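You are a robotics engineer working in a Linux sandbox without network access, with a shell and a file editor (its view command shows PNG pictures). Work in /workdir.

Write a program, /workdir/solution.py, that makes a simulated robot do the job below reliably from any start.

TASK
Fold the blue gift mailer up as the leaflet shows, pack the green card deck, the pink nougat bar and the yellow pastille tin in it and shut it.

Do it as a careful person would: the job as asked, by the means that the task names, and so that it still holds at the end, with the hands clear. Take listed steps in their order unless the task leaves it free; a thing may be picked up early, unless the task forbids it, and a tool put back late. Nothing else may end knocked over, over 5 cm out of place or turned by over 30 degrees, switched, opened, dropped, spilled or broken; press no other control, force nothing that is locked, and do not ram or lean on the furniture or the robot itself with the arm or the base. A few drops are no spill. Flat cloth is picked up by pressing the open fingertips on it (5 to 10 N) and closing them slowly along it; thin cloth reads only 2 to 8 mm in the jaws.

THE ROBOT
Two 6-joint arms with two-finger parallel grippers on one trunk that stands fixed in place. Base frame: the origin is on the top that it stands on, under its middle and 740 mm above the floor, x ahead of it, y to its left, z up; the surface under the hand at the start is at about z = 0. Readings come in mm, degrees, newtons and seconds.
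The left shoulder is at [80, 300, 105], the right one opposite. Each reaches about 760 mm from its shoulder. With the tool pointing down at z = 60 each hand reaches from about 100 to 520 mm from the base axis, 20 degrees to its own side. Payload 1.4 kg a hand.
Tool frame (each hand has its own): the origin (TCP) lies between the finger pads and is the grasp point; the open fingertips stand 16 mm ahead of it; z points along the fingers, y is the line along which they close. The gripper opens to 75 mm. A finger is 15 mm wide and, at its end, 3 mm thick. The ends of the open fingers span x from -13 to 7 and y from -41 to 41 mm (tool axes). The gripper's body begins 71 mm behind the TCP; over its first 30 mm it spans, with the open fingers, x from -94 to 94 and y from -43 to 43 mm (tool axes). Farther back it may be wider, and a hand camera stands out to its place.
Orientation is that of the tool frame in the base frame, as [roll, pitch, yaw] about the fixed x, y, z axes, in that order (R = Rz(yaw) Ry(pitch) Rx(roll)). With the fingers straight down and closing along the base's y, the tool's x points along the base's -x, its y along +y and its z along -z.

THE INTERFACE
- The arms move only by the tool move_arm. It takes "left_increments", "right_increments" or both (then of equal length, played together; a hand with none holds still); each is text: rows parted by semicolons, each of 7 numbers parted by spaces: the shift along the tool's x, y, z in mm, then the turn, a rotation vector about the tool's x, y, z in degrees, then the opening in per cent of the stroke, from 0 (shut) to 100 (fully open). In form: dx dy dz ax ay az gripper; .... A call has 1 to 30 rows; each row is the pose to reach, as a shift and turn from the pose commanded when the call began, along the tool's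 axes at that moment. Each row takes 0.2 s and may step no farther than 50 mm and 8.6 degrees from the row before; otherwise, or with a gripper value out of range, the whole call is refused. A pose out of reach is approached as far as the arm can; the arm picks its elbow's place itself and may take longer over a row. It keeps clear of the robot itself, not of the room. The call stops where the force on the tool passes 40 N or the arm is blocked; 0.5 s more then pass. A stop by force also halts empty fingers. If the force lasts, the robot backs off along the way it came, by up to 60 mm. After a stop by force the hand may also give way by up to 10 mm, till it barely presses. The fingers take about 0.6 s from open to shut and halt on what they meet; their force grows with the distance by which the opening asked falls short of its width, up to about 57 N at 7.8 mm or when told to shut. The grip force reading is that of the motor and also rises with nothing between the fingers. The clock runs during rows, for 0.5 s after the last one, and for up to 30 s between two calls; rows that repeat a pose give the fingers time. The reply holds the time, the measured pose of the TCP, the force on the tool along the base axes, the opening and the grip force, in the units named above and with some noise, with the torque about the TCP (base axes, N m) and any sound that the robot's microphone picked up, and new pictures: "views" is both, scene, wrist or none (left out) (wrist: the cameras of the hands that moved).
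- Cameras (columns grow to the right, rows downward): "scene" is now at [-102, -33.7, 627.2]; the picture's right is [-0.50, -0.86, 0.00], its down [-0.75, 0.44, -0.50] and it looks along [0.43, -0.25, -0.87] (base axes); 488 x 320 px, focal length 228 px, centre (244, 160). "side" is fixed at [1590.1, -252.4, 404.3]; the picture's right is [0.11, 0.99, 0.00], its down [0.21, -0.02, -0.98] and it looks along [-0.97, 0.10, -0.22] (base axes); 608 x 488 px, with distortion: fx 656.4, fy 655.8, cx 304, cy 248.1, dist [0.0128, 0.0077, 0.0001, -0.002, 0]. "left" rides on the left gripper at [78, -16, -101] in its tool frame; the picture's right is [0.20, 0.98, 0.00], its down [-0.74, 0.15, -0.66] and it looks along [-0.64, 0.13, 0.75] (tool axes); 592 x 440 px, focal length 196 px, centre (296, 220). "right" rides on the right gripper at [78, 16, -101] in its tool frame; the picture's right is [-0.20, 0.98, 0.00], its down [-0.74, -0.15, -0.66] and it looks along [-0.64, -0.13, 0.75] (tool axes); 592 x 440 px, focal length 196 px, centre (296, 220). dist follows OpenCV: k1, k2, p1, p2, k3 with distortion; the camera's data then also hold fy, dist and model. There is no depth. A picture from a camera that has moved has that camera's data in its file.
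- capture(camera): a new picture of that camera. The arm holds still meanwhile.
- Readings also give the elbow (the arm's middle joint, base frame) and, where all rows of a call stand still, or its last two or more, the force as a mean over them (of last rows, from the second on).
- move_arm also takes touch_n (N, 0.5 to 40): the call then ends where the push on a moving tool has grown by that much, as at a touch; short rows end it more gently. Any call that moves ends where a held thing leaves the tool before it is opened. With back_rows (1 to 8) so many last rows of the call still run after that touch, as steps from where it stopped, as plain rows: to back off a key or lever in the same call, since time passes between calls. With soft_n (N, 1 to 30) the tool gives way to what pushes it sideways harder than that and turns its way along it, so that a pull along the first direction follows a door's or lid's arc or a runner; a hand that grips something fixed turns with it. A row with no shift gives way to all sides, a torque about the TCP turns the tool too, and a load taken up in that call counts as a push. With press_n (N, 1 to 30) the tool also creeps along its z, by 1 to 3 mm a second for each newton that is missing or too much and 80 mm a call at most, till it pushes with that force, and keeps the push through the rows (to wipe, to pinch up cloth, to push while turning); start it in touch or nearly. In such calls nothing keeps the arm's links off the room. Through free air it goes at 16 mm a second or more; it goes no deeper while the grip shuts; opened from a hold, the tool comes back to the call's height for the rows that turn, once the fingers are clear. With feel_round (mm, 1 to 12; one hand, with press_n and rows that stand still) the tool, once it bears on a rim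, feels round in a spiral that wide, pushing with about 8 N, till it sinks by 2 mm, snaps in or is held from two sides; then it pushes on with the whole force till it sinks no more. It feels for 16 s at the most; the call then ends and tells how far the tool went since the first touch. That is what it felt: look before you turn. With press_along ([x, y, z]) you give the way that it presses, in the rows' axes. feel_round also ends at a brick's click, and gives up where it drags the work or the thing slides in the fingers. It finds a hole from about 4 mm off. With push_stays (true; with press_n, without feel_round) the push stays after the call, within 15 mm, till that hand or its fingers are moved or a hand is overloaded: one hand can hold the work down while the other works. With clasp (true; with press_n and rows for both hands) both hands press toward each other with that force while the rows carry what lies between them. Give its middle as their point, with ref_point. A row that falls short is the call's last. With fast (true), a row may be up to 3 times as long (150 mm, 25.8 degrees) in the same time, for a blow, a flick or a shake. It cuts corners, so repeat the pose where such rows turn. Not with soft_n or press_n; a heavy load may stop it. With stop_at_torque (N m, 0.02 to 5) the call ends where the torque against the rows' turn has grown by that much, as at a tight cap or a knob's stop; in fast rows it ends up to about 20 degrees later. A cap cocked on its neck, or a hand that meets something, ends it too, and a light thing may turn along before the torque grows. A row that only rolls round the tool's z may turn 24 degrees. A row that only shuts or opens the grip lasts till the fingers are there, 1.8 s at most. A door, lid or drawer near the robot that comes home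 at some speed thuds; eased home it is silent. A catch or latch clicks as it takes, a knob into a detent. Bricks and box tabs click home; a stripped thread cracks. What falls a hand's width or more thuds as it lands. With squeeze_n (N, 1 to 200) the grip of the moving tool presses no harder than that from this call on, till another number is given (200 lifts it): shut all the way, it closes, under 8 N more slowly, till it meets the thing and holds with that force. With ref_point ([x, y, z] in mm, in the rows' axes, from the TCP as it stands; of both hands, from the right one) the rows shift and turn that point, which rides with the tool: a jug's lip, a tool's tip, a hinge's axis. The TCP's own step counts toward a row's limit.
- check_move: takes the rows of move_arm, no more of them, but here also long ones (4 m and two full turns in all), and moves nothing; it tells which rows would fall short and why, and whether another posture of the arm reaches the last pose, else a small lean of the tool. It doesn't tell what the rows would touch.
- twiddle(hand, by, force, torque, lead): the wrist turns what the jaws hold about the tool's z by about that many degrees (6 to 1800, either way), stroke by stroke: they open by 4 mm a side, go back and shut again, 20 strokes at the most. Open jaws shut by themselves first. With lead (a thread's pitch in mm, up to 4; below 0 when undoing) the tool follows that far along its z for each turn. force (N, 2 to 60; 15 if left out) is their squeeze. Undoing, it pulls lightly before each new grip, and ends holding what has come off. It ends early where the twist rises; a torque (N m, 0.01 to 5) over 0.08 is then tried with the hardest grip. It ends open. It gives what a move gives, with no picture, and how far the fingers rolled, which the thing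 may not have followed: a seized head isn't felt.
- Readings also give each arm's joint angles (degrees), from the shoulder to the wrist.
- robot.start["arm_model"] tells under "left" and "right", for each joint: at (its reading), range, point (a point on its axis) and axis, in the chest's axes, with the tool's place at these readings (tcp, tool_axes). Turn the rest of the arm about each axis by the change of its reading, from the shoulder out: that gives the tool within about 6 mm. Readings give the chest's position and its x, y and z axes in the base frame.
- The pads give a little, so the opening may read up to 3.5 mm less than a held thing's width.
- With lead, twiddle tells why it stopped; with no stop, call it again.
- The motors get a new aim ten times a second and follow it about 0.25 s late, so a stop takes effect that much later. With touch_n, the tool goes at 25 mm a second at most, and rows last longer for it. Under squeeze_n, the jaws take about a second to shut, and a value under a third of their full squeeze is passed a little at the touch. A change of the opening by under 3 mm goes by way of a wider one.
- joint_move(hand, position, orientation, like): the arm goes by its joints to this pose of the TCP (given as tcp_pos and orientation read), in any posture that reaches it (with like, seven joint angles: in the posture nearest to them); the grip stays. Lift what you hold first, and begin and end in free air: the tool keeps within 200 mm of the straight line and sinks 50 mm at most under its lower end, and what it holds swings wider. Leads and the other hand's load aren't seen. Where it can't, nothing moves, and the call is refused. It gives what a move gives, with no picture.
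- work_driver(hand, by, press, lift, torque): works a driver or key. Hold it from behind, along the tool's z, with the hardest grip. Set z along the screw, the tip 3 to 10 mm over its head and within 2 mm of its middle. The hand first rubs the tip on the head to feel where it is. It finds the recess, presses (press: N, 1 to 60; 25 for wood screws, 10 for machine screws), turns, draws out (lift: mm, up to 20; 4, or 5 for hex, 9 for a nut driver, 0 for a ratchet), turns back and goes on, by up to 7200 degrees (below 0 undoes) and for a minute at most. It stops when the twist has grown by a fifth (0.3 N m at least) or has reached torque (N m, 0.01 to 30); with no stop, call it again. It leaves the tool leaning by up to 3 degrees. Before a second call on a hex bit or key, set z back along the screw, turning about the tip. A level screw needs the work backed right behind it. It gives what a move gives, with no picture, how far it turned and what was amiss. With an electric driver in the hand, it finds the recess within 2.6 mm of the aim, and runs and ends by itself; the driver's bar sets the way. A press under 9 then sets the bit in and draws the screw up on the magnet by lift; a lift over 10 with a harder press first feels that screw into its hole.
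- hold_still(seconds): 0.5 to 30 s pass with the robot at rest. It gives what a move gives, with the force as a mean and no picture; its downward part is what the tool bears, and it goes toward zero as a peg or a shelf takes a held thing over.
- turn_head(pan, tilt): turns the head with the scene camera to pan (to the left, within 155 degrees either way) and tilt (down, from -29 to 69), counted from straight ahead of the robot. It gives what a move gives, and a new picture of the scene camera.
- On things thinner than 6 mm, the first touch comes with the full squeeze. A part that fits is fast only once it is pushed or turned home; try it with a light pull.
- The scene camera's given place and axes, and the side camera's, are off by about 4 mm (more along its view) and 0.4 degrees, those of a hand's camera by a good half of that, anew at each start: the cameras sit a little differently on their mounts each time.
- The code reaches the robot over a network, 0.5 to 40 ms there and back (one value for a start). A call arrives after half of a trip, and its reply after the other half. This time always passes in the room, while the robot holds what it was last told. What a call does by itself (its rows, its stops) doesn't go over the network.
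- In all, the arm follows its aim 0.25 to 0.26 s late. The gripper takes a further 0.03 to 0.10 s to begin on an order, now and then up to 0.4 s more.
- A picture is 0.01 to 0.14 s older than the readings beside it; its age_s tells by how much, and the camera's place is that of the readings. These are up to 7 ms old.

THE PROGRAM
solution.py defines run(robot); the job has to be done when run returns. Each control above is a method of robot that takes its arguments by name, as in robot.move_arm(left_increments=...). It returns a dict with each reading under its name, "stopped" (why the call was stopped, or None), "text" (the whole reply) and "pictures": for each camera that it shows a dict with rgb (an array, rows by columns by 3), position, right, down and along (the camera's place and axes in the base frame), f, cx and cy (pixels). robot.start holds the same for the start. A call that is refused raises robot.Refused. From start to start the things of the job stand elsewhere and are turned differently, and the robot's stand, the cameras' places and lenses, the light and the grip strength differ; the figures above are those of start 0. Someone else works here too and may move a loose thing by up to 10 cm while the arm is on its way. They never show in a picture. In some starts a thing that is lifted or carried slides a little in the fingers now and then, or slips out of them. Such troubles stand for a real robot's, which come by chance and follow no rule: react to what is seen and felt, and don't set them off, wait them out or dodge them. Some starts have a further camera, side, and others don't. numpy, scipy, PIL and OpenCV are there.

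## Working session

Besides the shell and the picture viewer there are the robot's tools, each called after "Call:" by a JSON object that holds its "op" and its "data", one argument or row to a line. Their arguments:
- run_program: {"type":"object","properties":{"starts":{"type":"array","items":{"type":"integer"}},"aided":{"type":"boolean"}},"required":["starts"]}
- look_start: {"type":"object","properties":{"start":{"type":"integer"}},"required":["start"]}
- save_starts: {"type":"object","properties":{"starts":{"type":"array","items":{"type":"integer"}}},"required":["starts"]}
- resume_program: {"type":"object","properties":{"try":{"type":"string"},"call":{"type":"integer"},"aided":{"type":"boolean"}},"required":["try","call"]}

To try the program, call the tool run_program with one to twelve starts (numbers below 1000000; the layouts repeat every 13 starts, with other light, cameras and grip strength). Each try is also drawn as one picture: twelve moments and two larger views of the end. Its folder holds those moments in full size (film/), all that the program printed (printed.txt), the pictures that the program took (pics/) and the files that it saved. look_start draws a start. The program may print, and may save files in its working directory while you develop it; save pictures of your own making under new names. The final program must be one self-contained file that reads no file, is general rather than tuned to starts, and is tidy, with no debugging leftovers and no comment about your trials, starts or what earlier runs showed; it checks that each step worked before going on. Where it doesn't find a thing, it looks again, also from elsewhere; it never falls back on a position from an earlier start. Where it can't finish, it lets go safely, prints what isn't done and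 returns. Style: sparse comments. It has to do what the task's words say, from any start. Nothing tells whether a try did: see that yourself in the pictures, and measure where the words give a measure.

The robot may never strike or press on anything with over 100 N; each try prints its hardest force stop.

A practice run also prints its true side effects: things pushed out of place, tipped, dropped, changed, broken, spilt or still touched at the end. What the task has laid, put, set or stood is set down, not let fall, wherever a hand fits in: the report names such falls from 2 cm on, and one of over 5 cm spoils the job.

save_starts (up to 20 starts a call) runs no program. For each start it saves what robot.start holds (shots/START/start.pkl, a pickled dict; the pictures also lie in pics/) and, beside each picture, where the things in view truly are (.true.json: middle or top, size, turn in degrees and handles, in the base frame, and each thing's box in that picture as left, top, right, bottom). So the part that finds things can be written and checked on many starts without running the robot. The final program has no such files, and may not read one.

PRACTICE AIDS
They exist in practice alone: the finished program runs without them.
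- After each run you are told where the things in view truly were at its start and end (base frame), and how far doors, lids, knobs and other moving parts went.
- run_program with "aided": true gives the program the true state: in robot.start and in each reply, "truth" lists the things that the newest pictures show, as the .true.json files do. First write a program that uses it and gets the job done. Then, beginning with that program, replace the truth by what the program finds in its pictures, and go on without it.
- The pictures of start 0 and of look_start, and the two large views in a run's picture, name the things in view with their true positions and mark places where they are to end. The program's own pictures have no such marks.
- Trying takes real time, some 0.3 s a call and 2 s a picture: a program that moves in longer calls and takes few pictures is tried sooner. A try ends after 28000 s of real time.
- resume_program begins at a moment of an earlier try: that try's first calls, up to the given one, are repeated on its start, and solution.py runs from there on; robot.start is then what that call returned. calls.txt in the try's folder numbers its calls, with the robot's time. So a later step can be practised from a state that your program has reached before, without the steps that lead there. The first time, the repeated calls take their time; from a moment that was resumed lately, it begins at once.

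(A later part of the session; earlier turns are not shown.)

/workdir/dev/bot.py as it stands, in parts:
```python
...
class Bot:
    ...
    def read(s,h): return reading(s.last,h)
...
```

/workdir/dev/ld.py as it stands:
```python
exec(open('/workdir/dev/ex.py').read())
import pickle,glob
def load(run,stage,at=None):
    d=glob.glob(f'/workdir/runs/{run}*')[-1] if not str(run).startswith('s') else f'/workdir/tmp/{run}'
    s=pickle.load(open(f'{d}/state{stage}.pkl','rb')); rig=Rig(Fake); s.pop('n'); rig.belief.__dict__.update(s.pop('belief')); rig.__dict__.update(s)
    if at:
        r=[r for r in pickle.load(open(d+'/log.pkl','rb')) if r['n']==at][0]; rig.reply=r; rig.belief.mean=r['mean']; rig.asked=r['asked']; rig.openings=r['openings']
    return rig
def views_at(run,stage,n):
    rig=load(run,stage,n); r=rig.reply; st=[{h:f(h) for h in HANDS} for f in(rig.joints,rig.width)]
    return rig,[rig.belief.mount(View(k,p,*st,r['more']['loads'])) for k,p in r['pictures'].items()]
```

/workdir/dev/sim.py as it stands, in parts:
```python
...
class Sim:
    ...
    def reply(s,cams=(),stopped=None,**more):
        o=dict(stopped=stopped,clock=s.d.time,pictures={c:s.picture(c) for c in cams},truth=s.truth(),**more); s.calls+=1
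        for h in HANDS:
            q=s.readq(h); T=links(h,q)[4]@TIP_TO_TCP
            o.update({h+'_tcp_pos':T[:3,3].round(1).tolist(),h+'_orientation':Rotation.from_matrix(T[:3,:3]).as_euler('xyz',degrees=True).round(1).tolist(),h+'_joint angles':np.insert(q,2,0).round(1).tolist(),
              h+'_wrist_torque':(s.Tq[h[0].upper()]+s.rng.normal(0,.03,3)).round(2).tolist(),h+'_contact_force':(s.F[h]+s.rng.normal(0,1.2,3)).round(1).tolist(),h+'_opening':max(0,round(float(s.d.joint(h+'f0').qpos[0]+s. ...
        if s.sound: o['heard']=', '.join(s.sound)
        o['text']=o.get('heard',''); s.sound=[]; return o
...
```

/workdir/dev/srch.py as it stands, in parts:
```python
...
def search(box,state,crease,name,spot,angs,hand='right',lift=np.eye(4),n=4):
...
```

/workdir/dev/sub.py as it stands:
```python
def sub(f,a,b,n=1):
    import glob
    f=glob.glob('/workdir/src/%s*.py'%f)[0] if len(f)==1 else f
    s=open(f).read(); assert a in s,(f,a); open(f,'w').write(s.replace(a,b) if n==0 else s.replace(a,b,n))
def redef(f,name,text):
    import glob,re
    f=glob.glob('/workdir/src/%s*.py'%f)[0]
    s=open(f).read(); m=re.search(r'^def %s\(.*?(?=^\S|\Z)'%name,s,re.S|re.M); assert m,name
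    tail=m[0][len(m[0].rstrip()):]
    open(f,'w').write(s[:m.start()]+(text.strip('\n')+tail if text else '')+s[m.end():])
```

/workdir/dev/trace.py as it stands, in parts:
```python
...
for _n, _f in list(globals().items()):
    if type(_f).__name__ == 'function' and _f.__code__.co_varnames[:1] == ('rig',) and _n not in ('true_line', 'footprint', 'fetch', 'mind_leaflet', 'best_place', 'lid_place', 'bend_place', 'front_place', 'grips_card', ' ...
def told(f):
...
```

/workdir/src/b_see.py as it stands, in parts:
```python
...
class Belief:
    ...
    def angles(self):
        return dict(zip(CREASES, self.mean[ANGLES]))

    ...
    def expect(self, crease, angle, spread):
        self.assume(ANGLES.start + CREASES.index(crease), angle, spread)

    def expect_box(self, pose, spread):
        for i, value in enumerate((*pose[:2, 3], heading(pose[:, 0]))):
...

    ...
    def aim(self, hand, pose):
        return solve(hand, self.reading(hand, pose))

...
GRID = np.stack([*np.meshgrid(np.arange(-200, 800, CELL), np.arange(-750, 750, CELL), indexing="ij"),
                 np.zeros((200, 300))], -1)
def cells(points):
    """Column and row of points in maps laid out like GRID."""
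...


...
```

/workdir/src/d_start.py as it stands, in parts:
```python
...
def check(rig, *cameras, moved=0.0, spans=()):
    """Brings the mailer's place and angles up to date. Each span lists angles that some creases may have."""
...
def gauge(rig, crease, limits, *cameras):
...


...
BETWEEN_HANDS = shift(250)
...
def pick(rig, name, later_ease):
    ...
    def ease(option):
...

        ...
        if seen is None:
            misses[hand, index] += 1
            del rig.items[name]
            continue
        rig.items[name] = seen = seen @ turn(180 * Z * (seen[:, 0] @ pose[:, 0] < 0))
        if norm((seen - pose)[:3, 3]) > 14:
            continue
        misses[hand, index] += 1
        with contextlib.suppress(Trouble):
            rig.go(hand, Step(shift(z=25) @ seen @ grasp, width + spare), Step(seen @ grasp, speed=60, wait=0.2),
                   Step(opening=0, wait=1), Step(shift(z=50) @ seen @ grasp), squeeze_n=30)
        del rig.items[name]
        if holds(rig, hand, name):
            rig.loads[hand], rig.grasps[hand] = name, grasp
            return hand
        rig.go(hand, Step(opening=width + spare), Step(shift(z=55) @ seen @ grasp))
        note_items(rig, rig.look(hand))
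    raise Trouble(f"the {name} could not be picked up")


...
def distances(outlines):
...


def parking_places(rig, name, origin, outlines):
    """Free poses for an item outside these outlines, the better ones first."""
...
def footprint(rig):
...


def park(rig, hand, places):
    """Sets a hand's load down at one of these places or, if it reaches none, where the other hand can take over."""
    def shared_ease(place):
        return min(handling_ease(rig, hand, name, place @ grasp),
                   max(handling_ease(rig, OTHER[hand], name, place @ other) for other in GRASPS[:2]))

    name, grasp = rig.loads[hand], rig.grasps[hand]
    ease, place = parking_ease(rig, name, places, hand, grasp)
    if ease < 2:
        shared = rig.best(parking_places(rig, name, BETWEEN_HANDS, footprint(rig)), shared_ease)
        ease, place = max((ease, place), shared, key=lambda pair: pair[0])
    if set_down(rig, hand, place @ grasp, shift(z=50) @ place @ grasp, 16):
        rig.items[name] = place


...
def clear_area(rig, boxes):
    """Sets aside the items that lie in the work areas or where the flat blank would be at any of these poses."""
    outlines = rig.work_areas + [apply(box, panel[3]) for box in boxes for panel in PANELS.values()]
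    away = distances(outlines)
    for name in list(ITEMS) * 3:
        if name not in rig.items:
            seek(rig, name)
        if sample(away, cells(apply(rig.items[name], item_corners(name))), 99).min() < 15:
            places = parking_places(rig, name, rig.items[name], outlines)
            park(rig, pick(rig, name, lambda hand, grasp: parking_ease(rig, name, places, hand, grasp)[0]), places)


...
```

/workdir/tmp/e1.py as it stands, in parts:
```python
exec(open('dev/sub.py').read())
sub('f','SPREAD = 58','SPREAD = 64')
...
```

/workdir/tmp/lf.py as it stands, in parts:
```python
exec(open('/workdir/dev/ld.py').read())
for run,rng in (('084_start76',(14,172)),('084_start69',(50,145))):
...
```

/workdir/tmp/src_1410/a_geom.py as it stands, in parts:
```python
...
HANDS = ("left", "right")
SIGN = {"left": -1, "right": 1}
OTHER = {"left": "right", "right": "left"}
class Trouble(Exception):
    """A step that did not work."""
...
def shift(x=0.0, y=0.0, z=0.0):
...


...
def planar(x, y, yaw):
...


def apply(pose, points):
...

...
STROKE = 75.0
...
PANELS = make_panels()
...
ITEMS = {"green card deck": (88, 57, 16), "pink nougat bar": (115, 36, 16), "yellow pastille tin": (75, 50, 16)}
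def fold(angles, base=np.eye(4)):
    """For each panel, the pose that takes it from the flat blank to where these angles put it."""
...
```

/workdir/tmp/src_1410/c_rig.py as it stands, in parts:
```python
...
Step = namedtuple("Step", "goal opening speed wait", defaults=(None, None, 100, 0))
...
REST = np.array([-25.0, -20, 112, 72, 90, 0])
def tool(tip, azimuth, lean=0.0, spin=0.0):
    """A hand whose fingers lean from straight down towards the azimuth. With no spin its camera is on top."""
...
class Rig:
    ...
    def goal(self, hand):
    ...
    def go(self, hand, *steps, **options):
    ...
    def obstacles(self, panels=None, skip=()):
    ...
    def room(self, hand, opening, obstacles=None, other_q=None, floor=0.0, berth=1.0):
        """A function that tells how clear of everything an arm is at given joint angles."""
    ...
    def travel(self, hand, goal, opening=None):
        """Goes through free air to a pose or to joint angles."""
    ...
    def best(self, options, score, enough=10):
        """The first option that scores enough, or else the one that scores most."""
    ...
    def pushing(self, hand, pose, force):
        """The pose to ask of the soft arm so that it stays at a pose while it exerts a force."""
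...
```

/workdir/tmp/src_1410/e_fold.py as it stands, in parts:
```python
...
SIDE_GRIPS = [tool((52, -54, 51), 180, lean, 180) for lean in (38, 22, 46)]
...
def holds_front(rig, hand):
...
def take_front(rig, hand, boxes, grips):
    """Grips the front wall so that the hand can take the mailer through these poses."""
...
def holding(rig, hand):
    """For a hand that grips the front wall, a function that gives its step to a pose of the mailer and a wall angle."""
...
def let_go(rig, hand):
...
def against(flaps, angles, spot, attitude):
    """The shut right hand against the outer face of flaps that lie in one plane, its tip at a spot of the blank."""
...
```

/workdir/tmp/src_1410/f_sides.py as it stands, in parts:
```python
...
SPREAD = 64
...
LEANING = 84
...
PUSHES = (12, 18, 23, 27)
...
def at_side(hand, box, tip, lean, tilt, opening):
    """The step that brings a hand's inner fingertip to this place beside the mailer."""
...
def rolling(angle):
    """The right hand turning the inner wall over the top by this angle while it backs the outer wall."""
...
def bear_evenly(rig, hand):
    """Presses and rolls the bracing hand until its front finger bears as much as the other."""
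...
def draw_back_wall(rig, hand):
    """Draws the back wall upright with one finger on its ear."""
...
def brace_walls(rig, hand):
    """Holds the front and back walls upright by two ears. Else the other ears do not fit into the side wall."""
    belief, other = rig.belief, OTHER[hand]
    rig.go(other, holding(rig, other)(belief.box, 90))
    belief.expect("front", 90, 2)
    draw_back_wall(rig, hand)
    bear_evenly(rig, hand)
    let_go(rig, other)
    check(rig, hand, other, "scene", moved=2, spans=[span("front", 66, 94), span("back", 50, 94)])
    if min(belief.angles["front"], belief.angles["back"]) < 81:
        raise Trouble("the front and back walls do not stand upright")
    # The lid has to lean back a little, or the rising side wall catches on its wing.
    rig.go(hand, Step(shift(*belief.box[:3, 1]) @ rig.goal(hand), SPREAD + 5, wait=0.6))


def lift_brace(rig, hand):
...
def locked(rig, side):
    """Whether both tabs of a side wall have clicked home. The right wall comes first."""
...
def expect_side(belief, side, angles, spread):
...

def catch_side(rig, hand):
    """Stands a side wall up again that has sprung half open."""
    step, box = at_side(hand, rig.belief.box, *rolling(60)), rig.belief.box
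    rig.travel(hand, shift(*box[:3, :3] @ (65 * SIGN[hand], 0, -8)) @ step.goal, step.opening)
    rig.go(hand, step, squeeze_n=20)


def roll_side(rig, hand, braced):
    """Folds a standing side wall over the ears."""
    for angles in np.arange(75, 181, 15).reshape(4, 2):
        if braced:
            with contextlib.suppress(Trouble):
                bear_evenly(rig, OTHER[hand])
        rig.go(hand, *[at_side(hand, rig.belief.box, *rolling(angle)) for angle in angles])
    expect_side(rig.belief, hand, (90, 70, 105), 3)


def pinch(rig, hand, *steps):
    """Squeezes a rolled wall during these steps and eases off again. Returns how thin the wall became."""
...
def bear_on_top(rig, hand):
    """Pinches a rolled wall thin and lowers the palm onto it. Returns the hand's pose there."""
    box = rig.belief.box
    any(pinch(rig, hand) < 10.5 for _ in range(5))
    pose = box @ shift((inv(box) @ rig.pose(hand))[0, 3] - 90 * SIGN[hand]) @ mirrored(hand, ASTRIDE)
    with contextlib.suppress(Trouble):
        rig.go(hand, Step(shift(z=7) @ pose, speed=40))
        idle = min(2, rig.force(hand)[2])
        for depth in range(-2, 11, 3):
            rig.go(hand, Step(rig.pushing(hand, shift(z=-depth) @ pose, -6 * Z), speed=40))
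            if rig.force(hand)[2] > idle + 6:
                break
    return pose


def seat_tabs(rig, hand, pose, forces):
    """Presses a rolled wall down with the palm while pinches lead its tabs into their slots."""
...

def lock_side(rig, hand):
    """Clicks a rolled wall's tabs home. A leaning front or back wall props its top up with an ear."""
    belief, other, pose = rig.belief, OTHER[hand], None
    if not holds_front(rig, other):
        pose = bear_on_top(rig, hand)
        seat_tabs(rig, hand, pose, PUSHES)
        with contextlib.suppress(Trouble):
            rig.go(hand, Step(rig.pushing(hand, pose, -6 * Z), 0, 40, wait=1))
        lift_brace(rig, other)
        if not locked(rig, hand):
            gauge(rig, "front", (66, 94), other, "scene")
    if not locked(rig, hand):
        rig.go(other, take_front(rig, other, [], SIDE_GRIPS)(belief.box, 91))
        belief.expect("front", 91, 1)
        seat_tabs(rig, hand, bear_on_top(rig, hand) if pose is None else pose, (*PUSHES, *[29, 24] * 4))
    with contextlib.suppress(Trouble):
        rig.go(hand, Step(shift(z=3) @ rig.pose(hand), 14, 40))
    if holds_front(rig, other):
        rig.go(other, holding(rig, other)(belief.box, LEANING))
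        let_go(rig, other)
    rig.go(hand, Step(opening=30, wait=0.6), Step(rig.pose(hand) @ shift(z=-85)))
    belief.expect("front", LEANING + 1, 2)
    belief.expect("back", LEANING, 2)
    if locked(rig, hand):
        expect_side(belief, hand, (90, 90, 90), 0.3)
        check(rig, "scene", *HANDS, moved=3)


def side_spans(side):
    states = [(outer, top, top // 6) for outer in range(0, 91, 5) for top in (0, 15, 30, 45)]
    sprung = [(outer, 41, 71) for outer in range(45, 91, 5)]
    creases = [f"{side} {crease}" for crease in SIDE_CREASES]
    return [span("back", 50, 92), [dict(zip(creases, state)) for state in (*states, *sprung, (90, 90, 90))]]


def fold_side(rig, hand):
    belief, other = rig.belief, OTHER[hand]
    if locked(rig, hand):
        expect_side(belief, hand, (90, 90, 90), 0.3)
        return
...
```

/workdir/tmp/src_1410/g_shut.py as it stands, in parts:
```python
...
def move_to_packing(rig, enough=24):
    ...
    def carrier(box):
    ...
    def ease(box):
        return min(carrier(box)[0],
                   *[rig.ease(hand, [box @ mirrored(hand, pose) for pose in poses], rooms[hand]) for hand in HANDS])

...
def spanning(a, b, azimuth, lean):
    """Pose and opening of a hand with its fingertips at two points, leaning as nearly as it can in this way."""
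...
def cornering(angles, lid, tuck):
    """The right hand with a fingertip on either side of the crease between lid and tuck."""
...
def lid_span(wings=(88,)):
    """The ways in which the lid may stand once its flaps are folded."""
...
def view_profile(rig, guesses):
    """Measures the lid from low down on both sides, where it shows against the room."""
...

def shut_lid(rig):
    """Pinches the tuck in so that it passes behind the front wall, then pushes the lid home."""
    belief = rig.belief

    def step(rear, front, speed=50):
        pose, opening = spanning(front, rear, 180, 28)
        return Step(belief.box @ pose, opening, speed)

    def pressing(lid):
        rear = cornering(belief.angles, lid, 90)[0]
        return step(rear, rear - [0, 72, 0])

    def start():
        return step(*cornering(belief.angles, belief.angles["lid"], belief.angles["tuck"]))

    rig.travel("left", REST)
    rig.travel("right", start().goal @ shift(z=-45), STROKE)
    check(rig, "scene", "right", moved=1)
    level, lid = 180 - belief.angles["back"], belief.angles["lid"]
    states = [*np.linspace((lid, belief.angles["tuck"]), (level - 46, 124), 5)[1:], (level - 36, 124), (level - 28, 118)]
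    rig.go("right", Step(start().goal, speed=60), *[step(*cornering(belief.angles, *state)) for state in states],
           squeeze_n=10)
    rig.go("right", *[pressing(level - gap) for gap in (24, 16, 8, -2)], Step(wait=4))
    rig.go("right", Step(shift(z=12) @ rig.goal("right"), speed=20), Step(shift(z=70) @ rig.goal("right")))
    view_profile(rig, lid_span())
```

```bash
cd /workdir; for d in runs/08[2345]_*; do awk '/== 15 /,/view_profile/' $d/out.txt | head -9 | python -c "
import sys,re
L=sys.stdin.read().split('\n')
f=[i for i,l in enumerate(L) if l.startswith('fit')]
if f:
    i=f[-1]; l=L[i]
    print('$d'[-2:],re.sub(r' +',' ',re.search(r'box.*?\] err.*?\]',l)[0]),*re.findall(r'[FBLT] \d+/\d+',l),'||',*[re.sub(' +',' ',re.sub(r'm \d+ t\d+ r','',x))+';' for x in L[i+1:i+3]])
"; done | cut -c1-260; ls runs/085_start88/film runs/085_start88/pics | tr '\n' ' ' | cut -c1-600
```

```text
53 box [249.7 -3.2 -84.6] err [ 7.7 -2.2 -0.6] F 83/84 B 92/90 L 29/31 T 61/60 ||  d[1 4 4] F[-1 -1 2] o43.1 | 254 2 2 -84 0 L64 T102;  d[6 4 4] F[2 0 3] o71.7 | 254 2 2 -84 0 L89 T90 lw89 rw89;
64 box [267.1 5.8 -94.3] err [-5.9 0.8 0.7] F 85/84 B 91/90 L 31/32 T 62/61 ||  d[1 3 4] F[1 1 2] o42.8 | 283 5 2 -95 0 L65 T102;  d[5 2 4] F[ 1 -1 4] o72.2 | 283 5 2 -95 0 L90 T89;
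65 box [255.5 -14.9 -95.3] err [ 4.5 3.1 -0.3] F 83/84 B 92/91 L 25/27 T 61/60 ||  d[1 3 2] F[0 0 3] o43.1 | 260 -17 2 -94 0 L65 T102 lw89 rw89;  d[5 2 2] F[1 0 3] o72.2 | 260 -17 2 -94 0 L91 T89;
68 box [265.1 -9.5 -97.9] err [ 5.1 2.5 -0.9] F 84/84 B 91/90 L 30/32 T 61/60 ||  d[1 3 4] F[0 1 3] o42.7 | 271 -12 2 -96 0 L65 T102;  d[6 1 2] F[0 0 3] o72.2 | 271 -12 2 -96 0 L92 T88 lw89 rw89;
70 box [255.7 -5.9 -87.8] err [ 3.7 -2.9 -0.8] F 84/84 B 92/91 L 25/26 T 60/60 ||  d[1 3 4] F[-1 1 3] o42.2 | 261 -1 2 -87 0 L62 T106 lw89 rw89;  d[7 3 4] F[1 1 2] o71.5 | 262 -1 2 -87 0 L88 T91;
71 box [264.4 -26.2 -94.9] err [ 0.4 1.8 -0.9] F 84/85 B 92/91 L 28/29 T 61/60 ||  d[1 3 3] F[-1 1 5] o42.8 | 272 -27 2 -94 0 L63 T107;  d[6 2 3] F[2 0 3] o72.5 | 273 -27 2 -94 0 L90 T90 lw89 rw89;
72 box [244.7 10.2 -92.5] err [ 0.7 -2.8 0.5] F 84/84 B 91/90 L 30/31 T 61/60 ||  d[1 4 4] F[1 2 2] o43.2 | 253 15 2 -92 0 L64 T104;  d[7 2 3] F[ 2 -1 3] o72.1 | 253 15 2 -92 0 L90 T90 lw89;
76 box [255.8 -29.7 -97.2] err [ 2.8 0.3 -1.2] F 84/85 B 90/88 L 30/33 T 60/60 ||  d[-1 4 3] F[-1 2 3] o42.8 | 260 -29 2 -97 0 L66 T102;  d[5 2 3] F[1 0 3] o72.1 | 260 -29 2 -97 0 L91 T88 rw89;
79 box [253.1 22.2 -86. ] err [9.1 3.2 0. ] F 86/86 B 92/90 L 29/30 T 62/61 ||  d[-1 2 2] F[0 1 2] o43.4 | 252 21 2 -86 0 L64 T105;  d[6 4 3] F[0 0 2] o71.8 | 252 21 2 -86 0 L90 T89 lw89;
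81 box [259.2 11.4 -97.7] err [3.2 4.4 0.3] F 83/84 B 92/91 L 35/36 T 59/58 ||  d[0 5 3] F[-1 1 3] o43.2 | 274 5 2 -99 0 L67 T84;  d[8 3 6] F[ 0 -2 10] o72.2 | 274 5 2 -99 0 L86 T26;
83 box [265.8 13.3 -92.5] err [ 9.8 1.3 -0.5] F 83/84 B 92/91 L 28/29 T 61/61 ||  d[0 3 1] F[0 2 2] o42.4 | 262 13 2 -93 0 L66 T104;  d[5 2 2] F[0 0 3] o71.5 | 263 13 2 -93 0 L90 T89 rw89;
84 box [260.9 -9.7 -91.3] err [ 1.9 1.3 -0.3] F 85/84 B 92/91 L 30/32 T 62/60 ||  d[2 4 2] F[0 1 4] o42.8 | 270 -10 2 -92 0 L64 T103;  d[6 3 3] F[ 0 -1 3] o72.0 | 270 -10 2 -92 0 L90 T90;
85 box [241.7 -19. -98.4] err [ 2.7 -2. -0.4] F 85/84 B 91/91 L 31/31 T 60/59 ||  d[2 5 5] F[0 2 2] o42.9 | 250 -16 2 -99 0 L63 T102;  d[7 4 3] F[ 1 -1 3] o71.8 | 250 -16 2 -99 0 L88 T90;
86 box [264.6 3.3 -87.4] err [ 4.6 -0.7 -0.4] F 85/87 B 93/91 L 29/31 T 60/60 ||  d[4 5 6] F[0 1 3] o43.2 | 271 7 2 -87 0 F86 L62 T105;  d[8 6 4] F[1 1 3] o72.5 | 271 6 2 -87 0 L89 T91 lw89;
87 box [259.7 -2.4 -87.9] err [-0.3 -2.4 0.1] F 84/86 B 92/91 L 30/32 T 59/59 ||  d[4 5 7] F[0 2 2] o42.7 | 275 3 2 -87 0 F84 L61 T103;  d[8 5 4] F[ 2 -1 4] o71.7 | 274 3 2 -87 0 L88 T91;
88 box [254. 2.7 -95.5] err [5. 0.7 0.5] F 83/84 B 92/91 L 33/34 T 60/58 ||  d[ 8 9 17] F[-5 -4 15] o43.4 | 268 7 2 -94 0 L54 T98;  d[8 3 6] F[ 0 -2 10] o71.8 | 268 6 2 -94 0 L86 T25;
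runs/085_start88/film: 00_0s.png 01_47s.png 02_268s.png 03_414s.png 04_581s.png 05_702s.png 06_851s.png 07_914s.png 08_1019s.png 09_1082s.png 10_1149s.png 11_1169s.png  runs/085_start88/pics: 000_left.json 000_left.png 000_right.json 000_right.png 000_scene.json 000_scene.png 000_side.json 000_side.png 004_scene.json 004_scene.png 005_scene.json 005_scene.png 006_scene.json 006_scene.png 007_scene.json 007_scene.png 010_left.json 010_left.png 011_scene.json 011_scene.png 014_left.json 014_left.png 015_scene.json 015_scene.png 017_left.json 017_left.png 018_scene.json 018_scene.png 019_scene.js
```

```bash
cd /workdir; cat > tmp/t.py <<'E'
exec(open('dev/ld.py').read())
np.set_printoptions(precision=0,suppress=True,linewidth=200)
print(PANELS['tuck'][3][:,:2].T, PANELS['front'][3][:,:2].T)
for T in (100,106,112,118):
    for L in range(40,70):
        p=apply(fold({'back':91,'lid':L,'tuck':T})['tuck'],(0,PANELS['tuck'][3][:,1].max(),0))
        if p[2]<76: print(T,L,p); break
print(apply(fold({'front':84})['front'],(0,PANELS['front'][3][:,1].min(),3)))
rig=load('085_start88',15); b=rig.belief
res={}
for box in (planar(250,0,-90),planar(270,-20,-98),planar(230,100,-100),planar(250,130,-85),planar(240,20,-84)):
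    b.expect_box(box,1)
    qs=[b.aim('right',box@spanning(*cornering(b.angles,*s)[::-1],180,28)[0])[0] for s in ((30,60),(43,120),(61,118),(90,90))]
    rig.openings['right']=75
    rooms=[]
    for q in qs: rig.asked['right']=q; rooms.append(rig.room('left',0,rig.obstacles(skip=['back']),floor=-10))
    for az,lean,spin in itertools.product((-20,-35,-50,-70),(20,35,50,60),(0,90,180,-90,135,-135)):
        pose=box@against(['back'],b.angles,(-15,88),tool((0,0,0),az,lean,spin))
        res.setdefault((az,lean,spin),[]).append(rig.ease('left',[pose],lambda q:min(r(q) for r in rooms)))
for k,v in sorted(res.items(),key=lambda kv:-np.mean(np.minimum(kv[1],25)))[:14]: print(k,np.array(v))
E
python tmp/t.py; grep -n "def likeness" -A14 src/b_see.py;  awk '/== 1 /,/RETRY/' runs/085_start80/out.txt | grep -v '^ *fit' | head -30 | cut -c1-160
```

```text
[[ 80.  80.  78.  72.  65.  56. -56. -65. -72. -78. -80. -80.]
 [232. 273. 283. 290. 296. 298. 298. 296. 290. 283. 273. 232.]] [[  90.   90.  -90.  -90.]
 [-127.  -54.  -54. -127.]]
100 54 [  0. -62.  75.]
106 53 [  0. -56.  75.]
112 51 [  0. -49.  76.]
118 50 [  0. -43.  76.]
[  0. -60.  74.]
(-35, 50, 90) [19.  8. 17. 19. 19.]
(-20, 60, 90) [16. 16. 16. 16. 16.]
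(-35, 60, 90) [24.  5.  1. 15. 24.]
(-20, 50, 90) [13. 13. 13. 13. 13.]
(-35, 60, 135) [17. 11. -0. 14. 17.]
(-35, 50, 135) [12.  6.  8. 12. 12.]
(-20, 60, 135) [9. 9. 9. 9. 9.]
(-35, 50, 0) [6. 6. 6. 6. 6.]
(-20, 50, 135) [6. 6. 6. 6. 6.]
(-35, 35, 90) [ 8. -7.  1.  6.  8.]
(-35, 60, 0) [1. 1. 1. 1. 1.]
(-20, 50, 180) [-0. -0. -0. -0. -0.]
(-50, 50, 0) [  3. -13.   1.   3.   3.]
(-20, 35, 135) [-3. -4. -2.  0. -2.]
293:def likeness(views, panels, name):
294-    """The agreement, and how well a panel's bare cut edge shows against other card to the hands' cameras."""
295-    rim = apply(panels[name], SAMPLES[OWNERS == list(PANELS).index(name)])
296-    cuts = [sample(view.cuts, view.project(rim)).mean() for view in views if view.name in HANDS]
297-    return agreement(views, panels) + 1500 * sum(cuts)
298-
299-
300-def find_moved(view, belief, reach):
301-    """Best place of the mailer, folded as it is, within this reach of where it was."""
302-    best = belief.box
303-    for step, count in ((reach / 5, 5), (reach / 20, 2)):
304-        steps = step * np.arange(-count, count + 1)
305-        best = max((best @ planar(*change) for change in itertools.product(steps, steps, steps[1:-1] / 3)),
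306-                   key=lambda box: agreement([view], fold(belief.angles, box)))
307-    return best
== 1 fold the front wall up
near [204.  40.   0. -77.] 4s ease 20
near [265. 152.   0. -60.] 26s ease 20
> pick green card deck  call 32 t58
 m 33 t90 l d[0 1 0] F[-1  0 -1] o75.0 | 138 109 2 -103 0
 m 35 t92 l d[0 0 0] F[-2 -1 -1] o75.0 | 138 109 2 -103 0
 m 37 t97 l d[0 0 0] F[-1 -1 -2] o56.4 | 138 109 2 -103 0
< pick left
> set_down left [ 249. -415.    5.  -30.] [ 249. -415.   55.  -30.] 16 call 37 t97
RETRY ['raise_front:1534', 'clear_area:1315', 'park:1298', 'set_down:1233', 'travel:962', 'reach:811'] the left hand cannot reach its place box [ 136.   111.9 -
```

```bash
cd /workdir; cat > tmp/t.py <<'E'
exec(open('dev/ld.py').read())
np.set_printoptions(precision=0,suppress=True,linewidth=200)
rig=load('085_start80',1,37); b=rig.belief; rig.__dict__.update(rig.reply['more'])
name='green card deck'
rig.loads={'left':name}
P=parking_places(rig,name,BETWEEN_HANDS,footprint(rig)); print(len(P),np.unique([p[:2,3] for p in P],axis=0).T)
ims=[]
for n in (4,17,18,30,31):
    try:
        r,vs=views_at('085_start80',1,n); ims.append(cv2.resize(vs[0].rgb[...,::-1].astype(np.uint8),(488,320)))
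    except Exception as e: print(n,e); ims.append(np.zeros((320,488,3),np.uint8))
t=np.uint8(np.clip(rig.table*2,0,255)); print(t.shape,GRID[0,0],GRID[-1,-1], GRID[rig.table>0].min(0), GRID[rig.table>0].max(0))
t=cv2.cvtColor(t,cv2.COLOR_GRAY2BGR); t[distances(footprint(rig))==0]=(255,0,0)
for o in rig.work_areas: cv2.polylines(t,[cv2.convexHull(np.int32(cells(o)))],True,(0,0,255))
ims.append(cv2.resize(t[::-1,::-1],(488,320)))
cv2.imwrite('tmp/a.png',np.vstack([np.hstack(ims[:3]),np.hstack(ims[3:])]))
E
rm -f tmp/a.png; python tmp/t.py
```

```text
1266 [[ 140.  160.  180.  180.  200.  200.  200.  200.  220.  220.  220.  220.  220.  220.  240.  240.  240.  240.  240.  240.  260.  260.  260.  260.  260.  260.  280.  280.  280.  280.  280.  300.
   300.  300.  300.  300.  300.  300.  320.  320.  320.  320.  320.  320.  320.  340.  340.  340.  340.  340.  340.  340.  340.  360.  360.  360.  360.  360.  360.  360.  360.  380.  380.  380.
   380.  380.  380.  380.  380.  400.  400.  400.  400.  400.  400.  400.  400.  400.  420.  420.  420.  420.  420.  420.  420.  420.  420.  420.  420.  440.  440.  440.  440.  440.  440.  440.
   440.  440.  440.  440.  460.  460.  460.  460.  460.  460.  460.  460.  460.  460.  460.  460.  460.  480.  480.  480.  480.  480.  480.  480.  480.  480.  480.  480.  480.  480.  480.  480.
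   480.]
 [-490. -490. -490. -470. -490. -470. -450. -430. -490. -470. -450. -430. -410.  410. -490. -470. -450. -430. -410.  410. -490. -470. -450. -430.  390.  410. -490. -450. -430.  390.  410.  290.
   310.  330.  350.  370.  390.  410.  290.  310.  330.  350.  370.  390.  410.  270.  290.  310.  330.  350.  370.  390.  410.  270.  290.  310.  330.  350.  370.  390.  410.  270.  290.  310.
   330.  350.  370.  390.  410.  250.  270.  290.  310.  330.  350.  370.  390.  410.  210.  230.  250.  270.  290.  310.  330.  350.  370.  390.  410.  210.  230.  250.  270.  290.  310.  330.
   350.  370.  390.  410.  170.  190.  210.  230.  250.  270.  290.  310.  330.  350.  370.  390.  410.  -30.  -10.  150.  170.  190.  210.  230.  250.  270.  290.  310.  330.  350.  370.  390.
   410.]]
(200, 300) [-200. -750.    0.] [795. 745.   0.] [ -55. -540.    0.] [535. 465.   0.]
```

View /workdir/tmp/a.png

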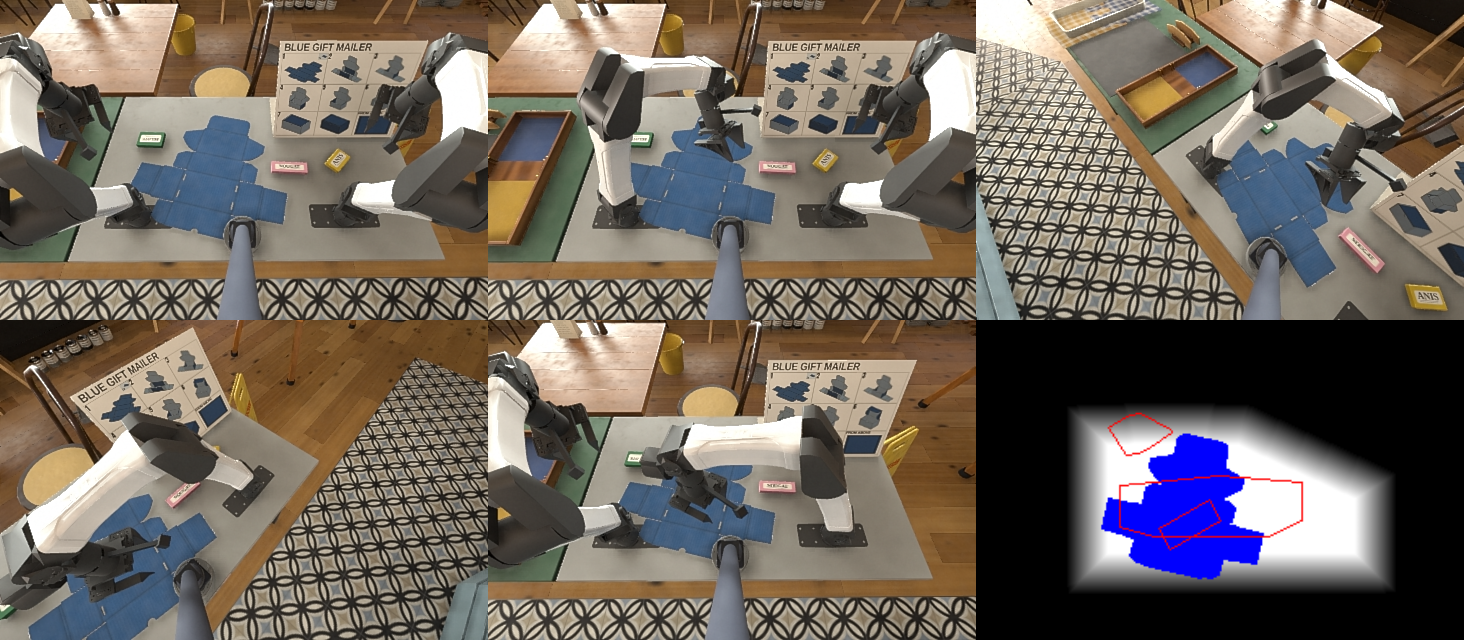

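```bash
cd /workdir; cat > tmp/e.py <<'E'
exec(open('dev/sub.py').read())
sub('d','''        shared = rig.best(parking_places(rig, name, BETWEEN_HANDS, footprint(rig)), shared_ease)
        ease, place = max((ease, place), shared, key=lambda pair: pair[0])
''','''        shared = parking_places(rig, name, BETWEEN_HANDS, footprint(rig))
        shared += parking_places(rig, name, BETWEEN_HANDS, []) if rig.belief.angles["front"] < 5 else []
        ease, place = max((ease, place), rig.best(shared, shared_ease), key=lambda pair: pair[0])
''')
sub('d','''    for name in list(ITEMS) * 3:
''','''    for name in sorted(ITEMS, key=lambda name: abs(rig.items.get(name, BETWEEN_HANDS)[1, 3])) * 3:
''')
sub('f','''    if min(belief.angles["front"], belief.angles["back"]) < 81:
        raise Trouble("the front and back walls do not stand upright")
    # The lid has to lean back a little, or the rising side wall catches on its wing.
    rig.go(hand, Step(shift(*belief.box[:3, 1]) @ rig.goal(hand), SPREAD + 5, wait=0.6))
''','''    if belief.angles["front"] < 77 or belief.angles["back"] < 81:
        raise Trouble("the front and back walls do not stand upright")
    # The lid has to lean back a little, or the rising side wall catches on its wing.
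    for _ in range(8):
        rig.go(hand, Step(shift(*1.5 * belief.box[:3, 1]) @ rig.goal(hand), SPREAD + 5, wait=0.6))
        bear_evenly(rig, hand)
        if gauge(rig, "back", (70, 94), other, "scene") + belief.angles["lid"] / 2 < 88.5:
            return
    raise Trouble("the lid does not lean back")
''')
sub('f','for _ in range(5))\n    pose = box','for _ in range(12))\n    pose = box')
redef('f','catch_side','''
def beside(rig, hand):
    """The step that takes a hand outwards from a wall that it holds standing."""
    step = at_side(hand, rig.belief.box, *rolling(60))
    return step._replace(goal=shift(*rig.belief.box[:3, :3] @ (65 * SIGN[hand], 0, -8)) @ step.goal)


def catch_side(rig, hand):
    """Stands a side wall up again that has sprung half open."""
    rig.travel(hand, *beside(rig, hand)[:2])
    rig.go(hand, at_side(hand, rig.belief.box, *rolling(60)), squeeze_n=20)
''')
redef('f','lock_side','''
def lock_side(rig, hand):
    """Clicks a rolled wall's tabs home. A leaning front or back wall props its top up with an ear."""
    belief, other, pose = rig.belief, OTHER[hand], None
    if not holds_front(rig, other):
        pose = bear_on_top(rig, hand)
        seat_tabs(rig, hand, pose, PUSHES)
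        with contextlib.suppress(Trouble):
            rig.go(hand, Step(rig.pushing(hand, pose, -6 * Z), 0, 40, wait=1))
        lift_brace(rig, other)
        expect_leaning(belief)
    if not locked(rig, hand):
        rig.go(other, take_front(rig, other, [], SIDE_GRIPS)(belief.box, 91))
        belief.expect("front", 91, 1)
        seat_tabs(rig, hand, bear_on_top(rig, hand) if pose is None else pose, (*PUSHES, *[29, 24] * 4))


def expect_leaning(belief):
    belief.expect("front", LEANING + 1, 2)
    belief.expect("back", LEANING, 2)


def leave_side(rig, hand):
    """Lets go of a rolled wall. One that is not locked is unrolled first, or it would cling to the jaws."""
    belief, other = rig.belief, OTHER[hand]
    with contextlib.suppress(Trouble):
        rig.go(hand, Step(shift(z=3) @ rig.pose(hand), max(14, rig.openings[hand]), 40))
    if not locked(rig, hand):
        rig.go(hand, *[at_side(hand, belief.box, *rolling(angle)) for angle in range(165, 59, -15)], beside(rig, hand))
    if holds_front(rig, other):
        rig.go(other, holding(rig, other)(belief.box, LEANING))
        let_go(rig, other)
    expect_leaning(belief)
    if not locked(rig, hand):
        raise Trouble(f"the tabs of the {hand} wall did not click")
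    rig.go(hand, Step(opening=30, wait=0.6), Step(rig.pose(hand) @ shift(z=-85)))
    expect_side(belief, hand, (90, 90, 90), 0.3)
    check(rig, "scene", *HANDS, moved=3)
''')
sub('f','''    roll_side(rig, hand, braced)
    if first and sprung:
        pinch(rig, hand)
        let_go(rig, other)
        gauge(rig, "back", (50, 94), other, "scene")
        draw_back_wall(rig, other)
    lock_side(rig, hand)
    if not locked(rig, hand):
        raise Trouble(f"the tabs of the {hand} wall did not click")''','''    with contextlib.suppress(Trouble):
        roll_side(rig, hand, braced)
        if first and sprung:
            pinch(rig, hand)
            let_go(rig, other)
            gauge(rig, "back", (50, 94), other, "scene")
            draw_back_wall(rig, other)
        lock_side(rig, hand)
    leave_side(rig, hand)''')
redef('g','shut_lid','''
def back_stop(rig, box):
    """The best pose for the left hand to back the mailer with a fingertip, with its ease."""
    room = rig.room("left", 0, rig.fixtures, REST, floor=-30)
    poses = [box @ against(["back"], {"back": 91}, (-12, 86), tool((0, 0, 0), azimuth, lean, 90))
             for azimuth, lean in ((-22, 60), (-35, 50), (-20, 50))]
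    return rig.best(poses, lambda pose: rig.ease("left", [pose], room), 15)


def shut_lid(rig):
    """The right hand pinches the tuck in so that it passes behind the front wall, then pushes the lid home."""
    belief = rig.belief

    def step(rear, front, speed=50):
        pose, opening = spanning(front, rear, 180, 28)
        return Step(belief.box @ pose, opening, speed)

    def pressing(lid):
        rear = cornering(belief.angles, lid, 90)[0]
        return step(rear, rear - [0, 72, 0])

    def start():
        return step(*cornering(belief.angles, belief.angles["lid"], belief.angles["tuck"]))

    def backing(gap):
        return back_stop(rig, belief.box @ shift(y=gap))[1]

    rig.travel("left", backing(16), 0)
    check(rig, "scene", "left", moved=1)
    rig.go("left", Step(backing(-3), speed=30))
    rig.travel("right", start().goal @ shift(z=-45), STROKE)
    check(rig, "scene", "right", moved=3)
    level, lid = 180 - belief.angles["back"], belief.angles["lid"]
    pinching = np.linspace((lid, belief.angles["tuck"]), (level - 46, 122), 5)[1:]
    states = [*pinching, (level - 36, 122), (level - 29, 114)]
    rig.go("right", Step(start().goal, speed=60), *[step(*cornering(belief.angles, *state)) for state in states],
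           pressing(level - 27), squeeze_n=10)
    check(rig, "scene", "right", moved=3, spans=[[{"lid": level - 27, "tuck": tuck} for tuck in (56, 62, 68, 74, 96)]])
    if belief.angles["tuck"] > 85:
        rig.go("right", *[pressing(level - gap) for gap in (16, 8, -2)], Step(wait=4),
               Step(shift(z=12) @ pressing(level + 2).goal, speed=20))
    rig.go("right", Step(shift(z=60) @ rig.goal("right")))
    rig.go("left", Step(backing(16)))
    view_profile(rig, lid_span())
''')
sub('g','''        return min(carrier(box)[0],
''','''        return min(carrier(box)[0], back_stop(rig, box @ shift(y=16))[0] + 12,
''')
E
python tmp/e.py; sed -i "s/'footprint', 'fetch'/'footprint', 'back_stop', 'beside', 'fetch'/" dev/trace.py; time timeout 570 ./batch "6 99 tries=2 moves=1" 11 2; ./sum 11 2; tail -3 tmp/b11.log; for s in 2 11; do awk '/> brace_walls/,/> stand_side/' tmp/s$s/out.txt | tail -12 | cut -c1-150;  awk '/== 15 /,0' tmp/s$s/out.txt | sed 's/lfe.*lw/lw/;s/lo [0-9].*rw/rw/;s/ ro [0-9].*//' | head -22 | cut -c1-170; done
```

```text
11: 16 call 432 t744 cpu1 ALL DONE
2: 16 call 420 t697 cpu1 ALL DONE
  m 233 t394 l d[ 20 -15  32] F[ 0  2 12] o64.1 | 250 32 2 -85 0 lfe94
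  m 234 t395 l d[ 19 -15  32] F[-4  2 12] o64.0 | 250 32 2 -85 0
  m 235 t395 l d[ 18 -16  33] F[ 0  0 15] o64.0 | 250 32 2 -85 0 lfe92
  m 236 t396 l d[ 17 -16  33] F[-2 -2 14] o64.0 | 249 32 2 -86 0 ro19
  m 237 t398 r d[0 1 0] F[-1  0  2] o34.0 | 249 32 2 -86 0 ro23
  fit 240 lrs 0.98 box [252.   30.4 -86.1] t0 l[2.  0.3 1.4] r[-2.2  0.3  0.8] F 92/89 B 89/89 lfe 99/91 lbe 85/92 rfe 92/85 rbe 84/82 rw 2/2 ro 25/23
  m 241 t399 l d[ 17 -17  35] F[ 0  0 12] o68.8 | 249 31 2 -86 0 B86 lbe90 ro25
  > gauge back (70,94) right scene call 241 t399
   fit 243 rs 0.90 box [251.8  30.5 -86. ] t0 l[2.6 1.  2. ] r[-2.2  0.   0.6] F 92/88 B 86/86 lfe 99/93 lbe 85/90 rfe 92/85 rbe 84/82 rw 2/3 ro 25/25
  < gauge 85.6
    hits {'Lfin-left back ear': 14, 'Rfin-front': 8, 'Lfin-left front ear': 13}
> stand_side right True call 243 t399
== 15 shut the lid
m 401 t663 l d[1 1 0] F[ 0  0 -3] o0.0 | 255 6 2 -94 0
fit 403 sl 0.78 box [257.    4.8 -94.4] t0 l[ 1.3  3.2 -0.5] r[-0.5  3.1 -0.9] F 85/85 B 91/91 L 35/36 T 64/62 lw 88/89 rw 88/88
fit 403 sl 0.87 box [258.4   5.  -92.6] t0 l[ 4.1  2.3 -0.5] r[ 0.3 -1.3 -0.9] F 85/85 B 91/91 L 35/36 T 64/62 lw 88/89 rw 88/88
m 404 t664 l d[2 0 0] F[ 1 -2  1] o0.0 | 251 6 2 -94 0
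m 405 t668 r d[0 0 0] F[1 0 2] o75.0 | 251 6 2 -94 0
fit 407 sr 0.96 box [254.2   4.3 -93.7] t0 l[ 1.3  1.9 -1. ] r[-2.2 -0.4  0.3] F 85/85 B 91/91 L 35/35 T 63/62 lw 88/89 rw 88/88
m 408 t674 r d[0 1 0] F[0 0 0] o72.0 | 250 6 2 -93 0 B87 L69 T99
fit 410 sr 0.90 box [257.2   5.9 -93.6] t0 l[ 2.7 -1.6 -0.6] r[-0.8 -4.2  0.4] F 85/85 B 91/87 L 65/69 T 100/99 lw 88/88 rw 88/88
m 411 t681 r d[1 0 0] F[-2 -1 -1] o72.0 | 250 6 2 -93 0 L94 T85
m 412 t682 r d[1 1 1] F[-1  0 -2] o72.0 | 250 6 2 -93 0
m 413 t683 l d[ 0 -1  1] F[ 0  0 -1] o0.0 | 250 6 2 -93 0
> view_profile .. call 413 t683
 m 414 t685 r d[-1  0  0] F[0 2 1] o75.0 | 250 6 2 -93 0
 m 415 t689 l d[-1 -1  1] F[0 0 1] o75.0 | 250 6 2 -93 0
 fit 418 lrs 1.00 box [254.5   5.9 -93.5] t0 l[ 3.9 -0.3  0.3] r[-1.8 -0.4  0.6] F 85/85 B 91/89 L 90/94 T 85/85 lw 88/88 rw 88/88
  hits {'Lfin-back': 3, 'Rfin-tuck': 6, 'Rfin-lid': 7}
== done 15 call 418 t689 cpu9
== 16 take the hands away
m 419 t693 r d[1 0 0] F[-2  0  0] o75.0 | 250 6 2 -93 0
m 420 t697 l d[ 1  0 -1] F[0 0 1] o75.0 | 250 6 2 -93 0
== done 16 call 420 t697 cpu1
  m 244 t432 l d[ 14 -12  25] F[-1  0 11] o64.1 | 250 62 2 -87 0 lfe94 ro20
  m 245 t432 l d[ 13 -13  25] F[-2  0 15] o64.0 | 250 62 2 -87 0
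  m 246 t433 l d[ 12 -13  26] F[-1  0 14] o64.0 | 249 62 2 -87 0 lfe91 ro21
  m 247 t434 l d[ 12 -13  27] F[ 1 -1 16] o64.0 | 249 62 2 -88 0
  m 248 t436 r d[0 1 0] F[-3  0 -1] o34.0 | 249 62 2 -88 0 ro25
  fit 251 lrs 0.95 box [250.7  61.9 -87.8] t0 l[ 0.9 -0.3  1.1] r[-2.3  0.6  0.5] F 90/89 B 90/89 lfe 97/90 lbe 87/92 rfe 92/84 rbe 86/84 ro 25/25
  m 252 t437 l d[ 12 -14  27] F[-2  1 15] o68.8 | 249 61 2 -88 0 B86 lbe91
  > gauge back (70,94) right scene call 252 t437
   fit 254 rs 0.87 box [250.6  61.8 -87.8] t0 l[ 1.2 -0.   1.3] r[-1.8  0.2  0. ] F 90/88 B 86/86 lfe 97/92 lbe 87/91 rfe 92/84 rbe 86/84 ro 25/25
  < gauge 86.0
    hits {'Lfin-left back ear': 14, 'Rfin-front': 8, 'Lfin-left front ear': 13}
> stand_side right True call 254 t437
== 15 shut the lid
m 413 t710 l d[1 0 0] F[1 0 2] o0.0 | 245 19 2 -87 0
fit 415 sl 0.78 box [246.7  20.3 -86.7] t0 l[2.7 2.6 0.3] r[ 2.2  2.3 -1.6] F 85/85 B 91/91 L 34/35 T 63/62 lw 88/89 rw 88/88
m 416 t711 l d[1 0 0] F[3 0 2] o0.0 | 241 18 2 -86 0
m 417 t715 r d[1 0 0] F[ 1 -2  0] o75.0 | 241 18 2 -86 0
fit 419 sr 0.95 box [243.7  18.2 -86.4] t0 l[0.7 1.3 0.1] r[-2.2  0.4  0.1] F 85/85 B 91/91 L 34/34 T 63/62 lw 88/89 rw 88/88
m 420 t721 r d[0 1 0] F[-1 -2  0] o72.0 | 240 19 2 -86 0 B87 L71 T98
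fit 422 sr 0.79 box [246.2  20.3 -86.3] t0 l[ 2.2 -2.2  0.1] r[-0.6 -3.6  0.1] F 85/85 B 91/87 L 67/71 T 98/98 lw 88/88 rw 88/88
m 423 t728 r d[ 1  0 -1] F[-1 -1  2] o72.0 | 240 19 2 -86 0 L95 T85
m 424 t729 r d[1 1 0] F[ 0 -1  1] o72.0 | 240 19 2 -86 0
m 425 t730 l d[0 0 0] F[0 1 0] o0.0 | 240 19 2 -86 0
> view_profile .. call 425 t730
 m 426 t732 r d[-1  0  0] F[1 0 1] o75.0 | 240 19 2 -86 0
 m 427 t736 l d[1 0 1] F[2 1 0] o75.0 | 240 19 2 -86 0
 fit 430 lrs 0.94 box [243.4  19.2 -86. ] t0 l[ 2.  -0.6  0.3] r[-2.  -0.2  0.3] F 85/85 B 91/89 L 90/95 T 85/85 lw 88/88 rw 88/88
  hits {'Lfin-back': 5, 'Rfin-tuck': 7, 'Rfin-lid': 8, 'Lfin-table': 9}
== done 15 call 430 t736 cpu8
== 16 take the hands away
m 431 t740 l d[ 1  0 -1] F[-1  0 -1] o75.0 | 240 19 2 -86 0
m 432 t744 r d[ 1  0 -1] F[ 0 -1 -1] o75.0 | 240 19 2 -86 0
== done 16 call 432 t744 cpu1
ALL DONE
real	2m20.074s
user	3m58.293s
sys	0m0.394s
```

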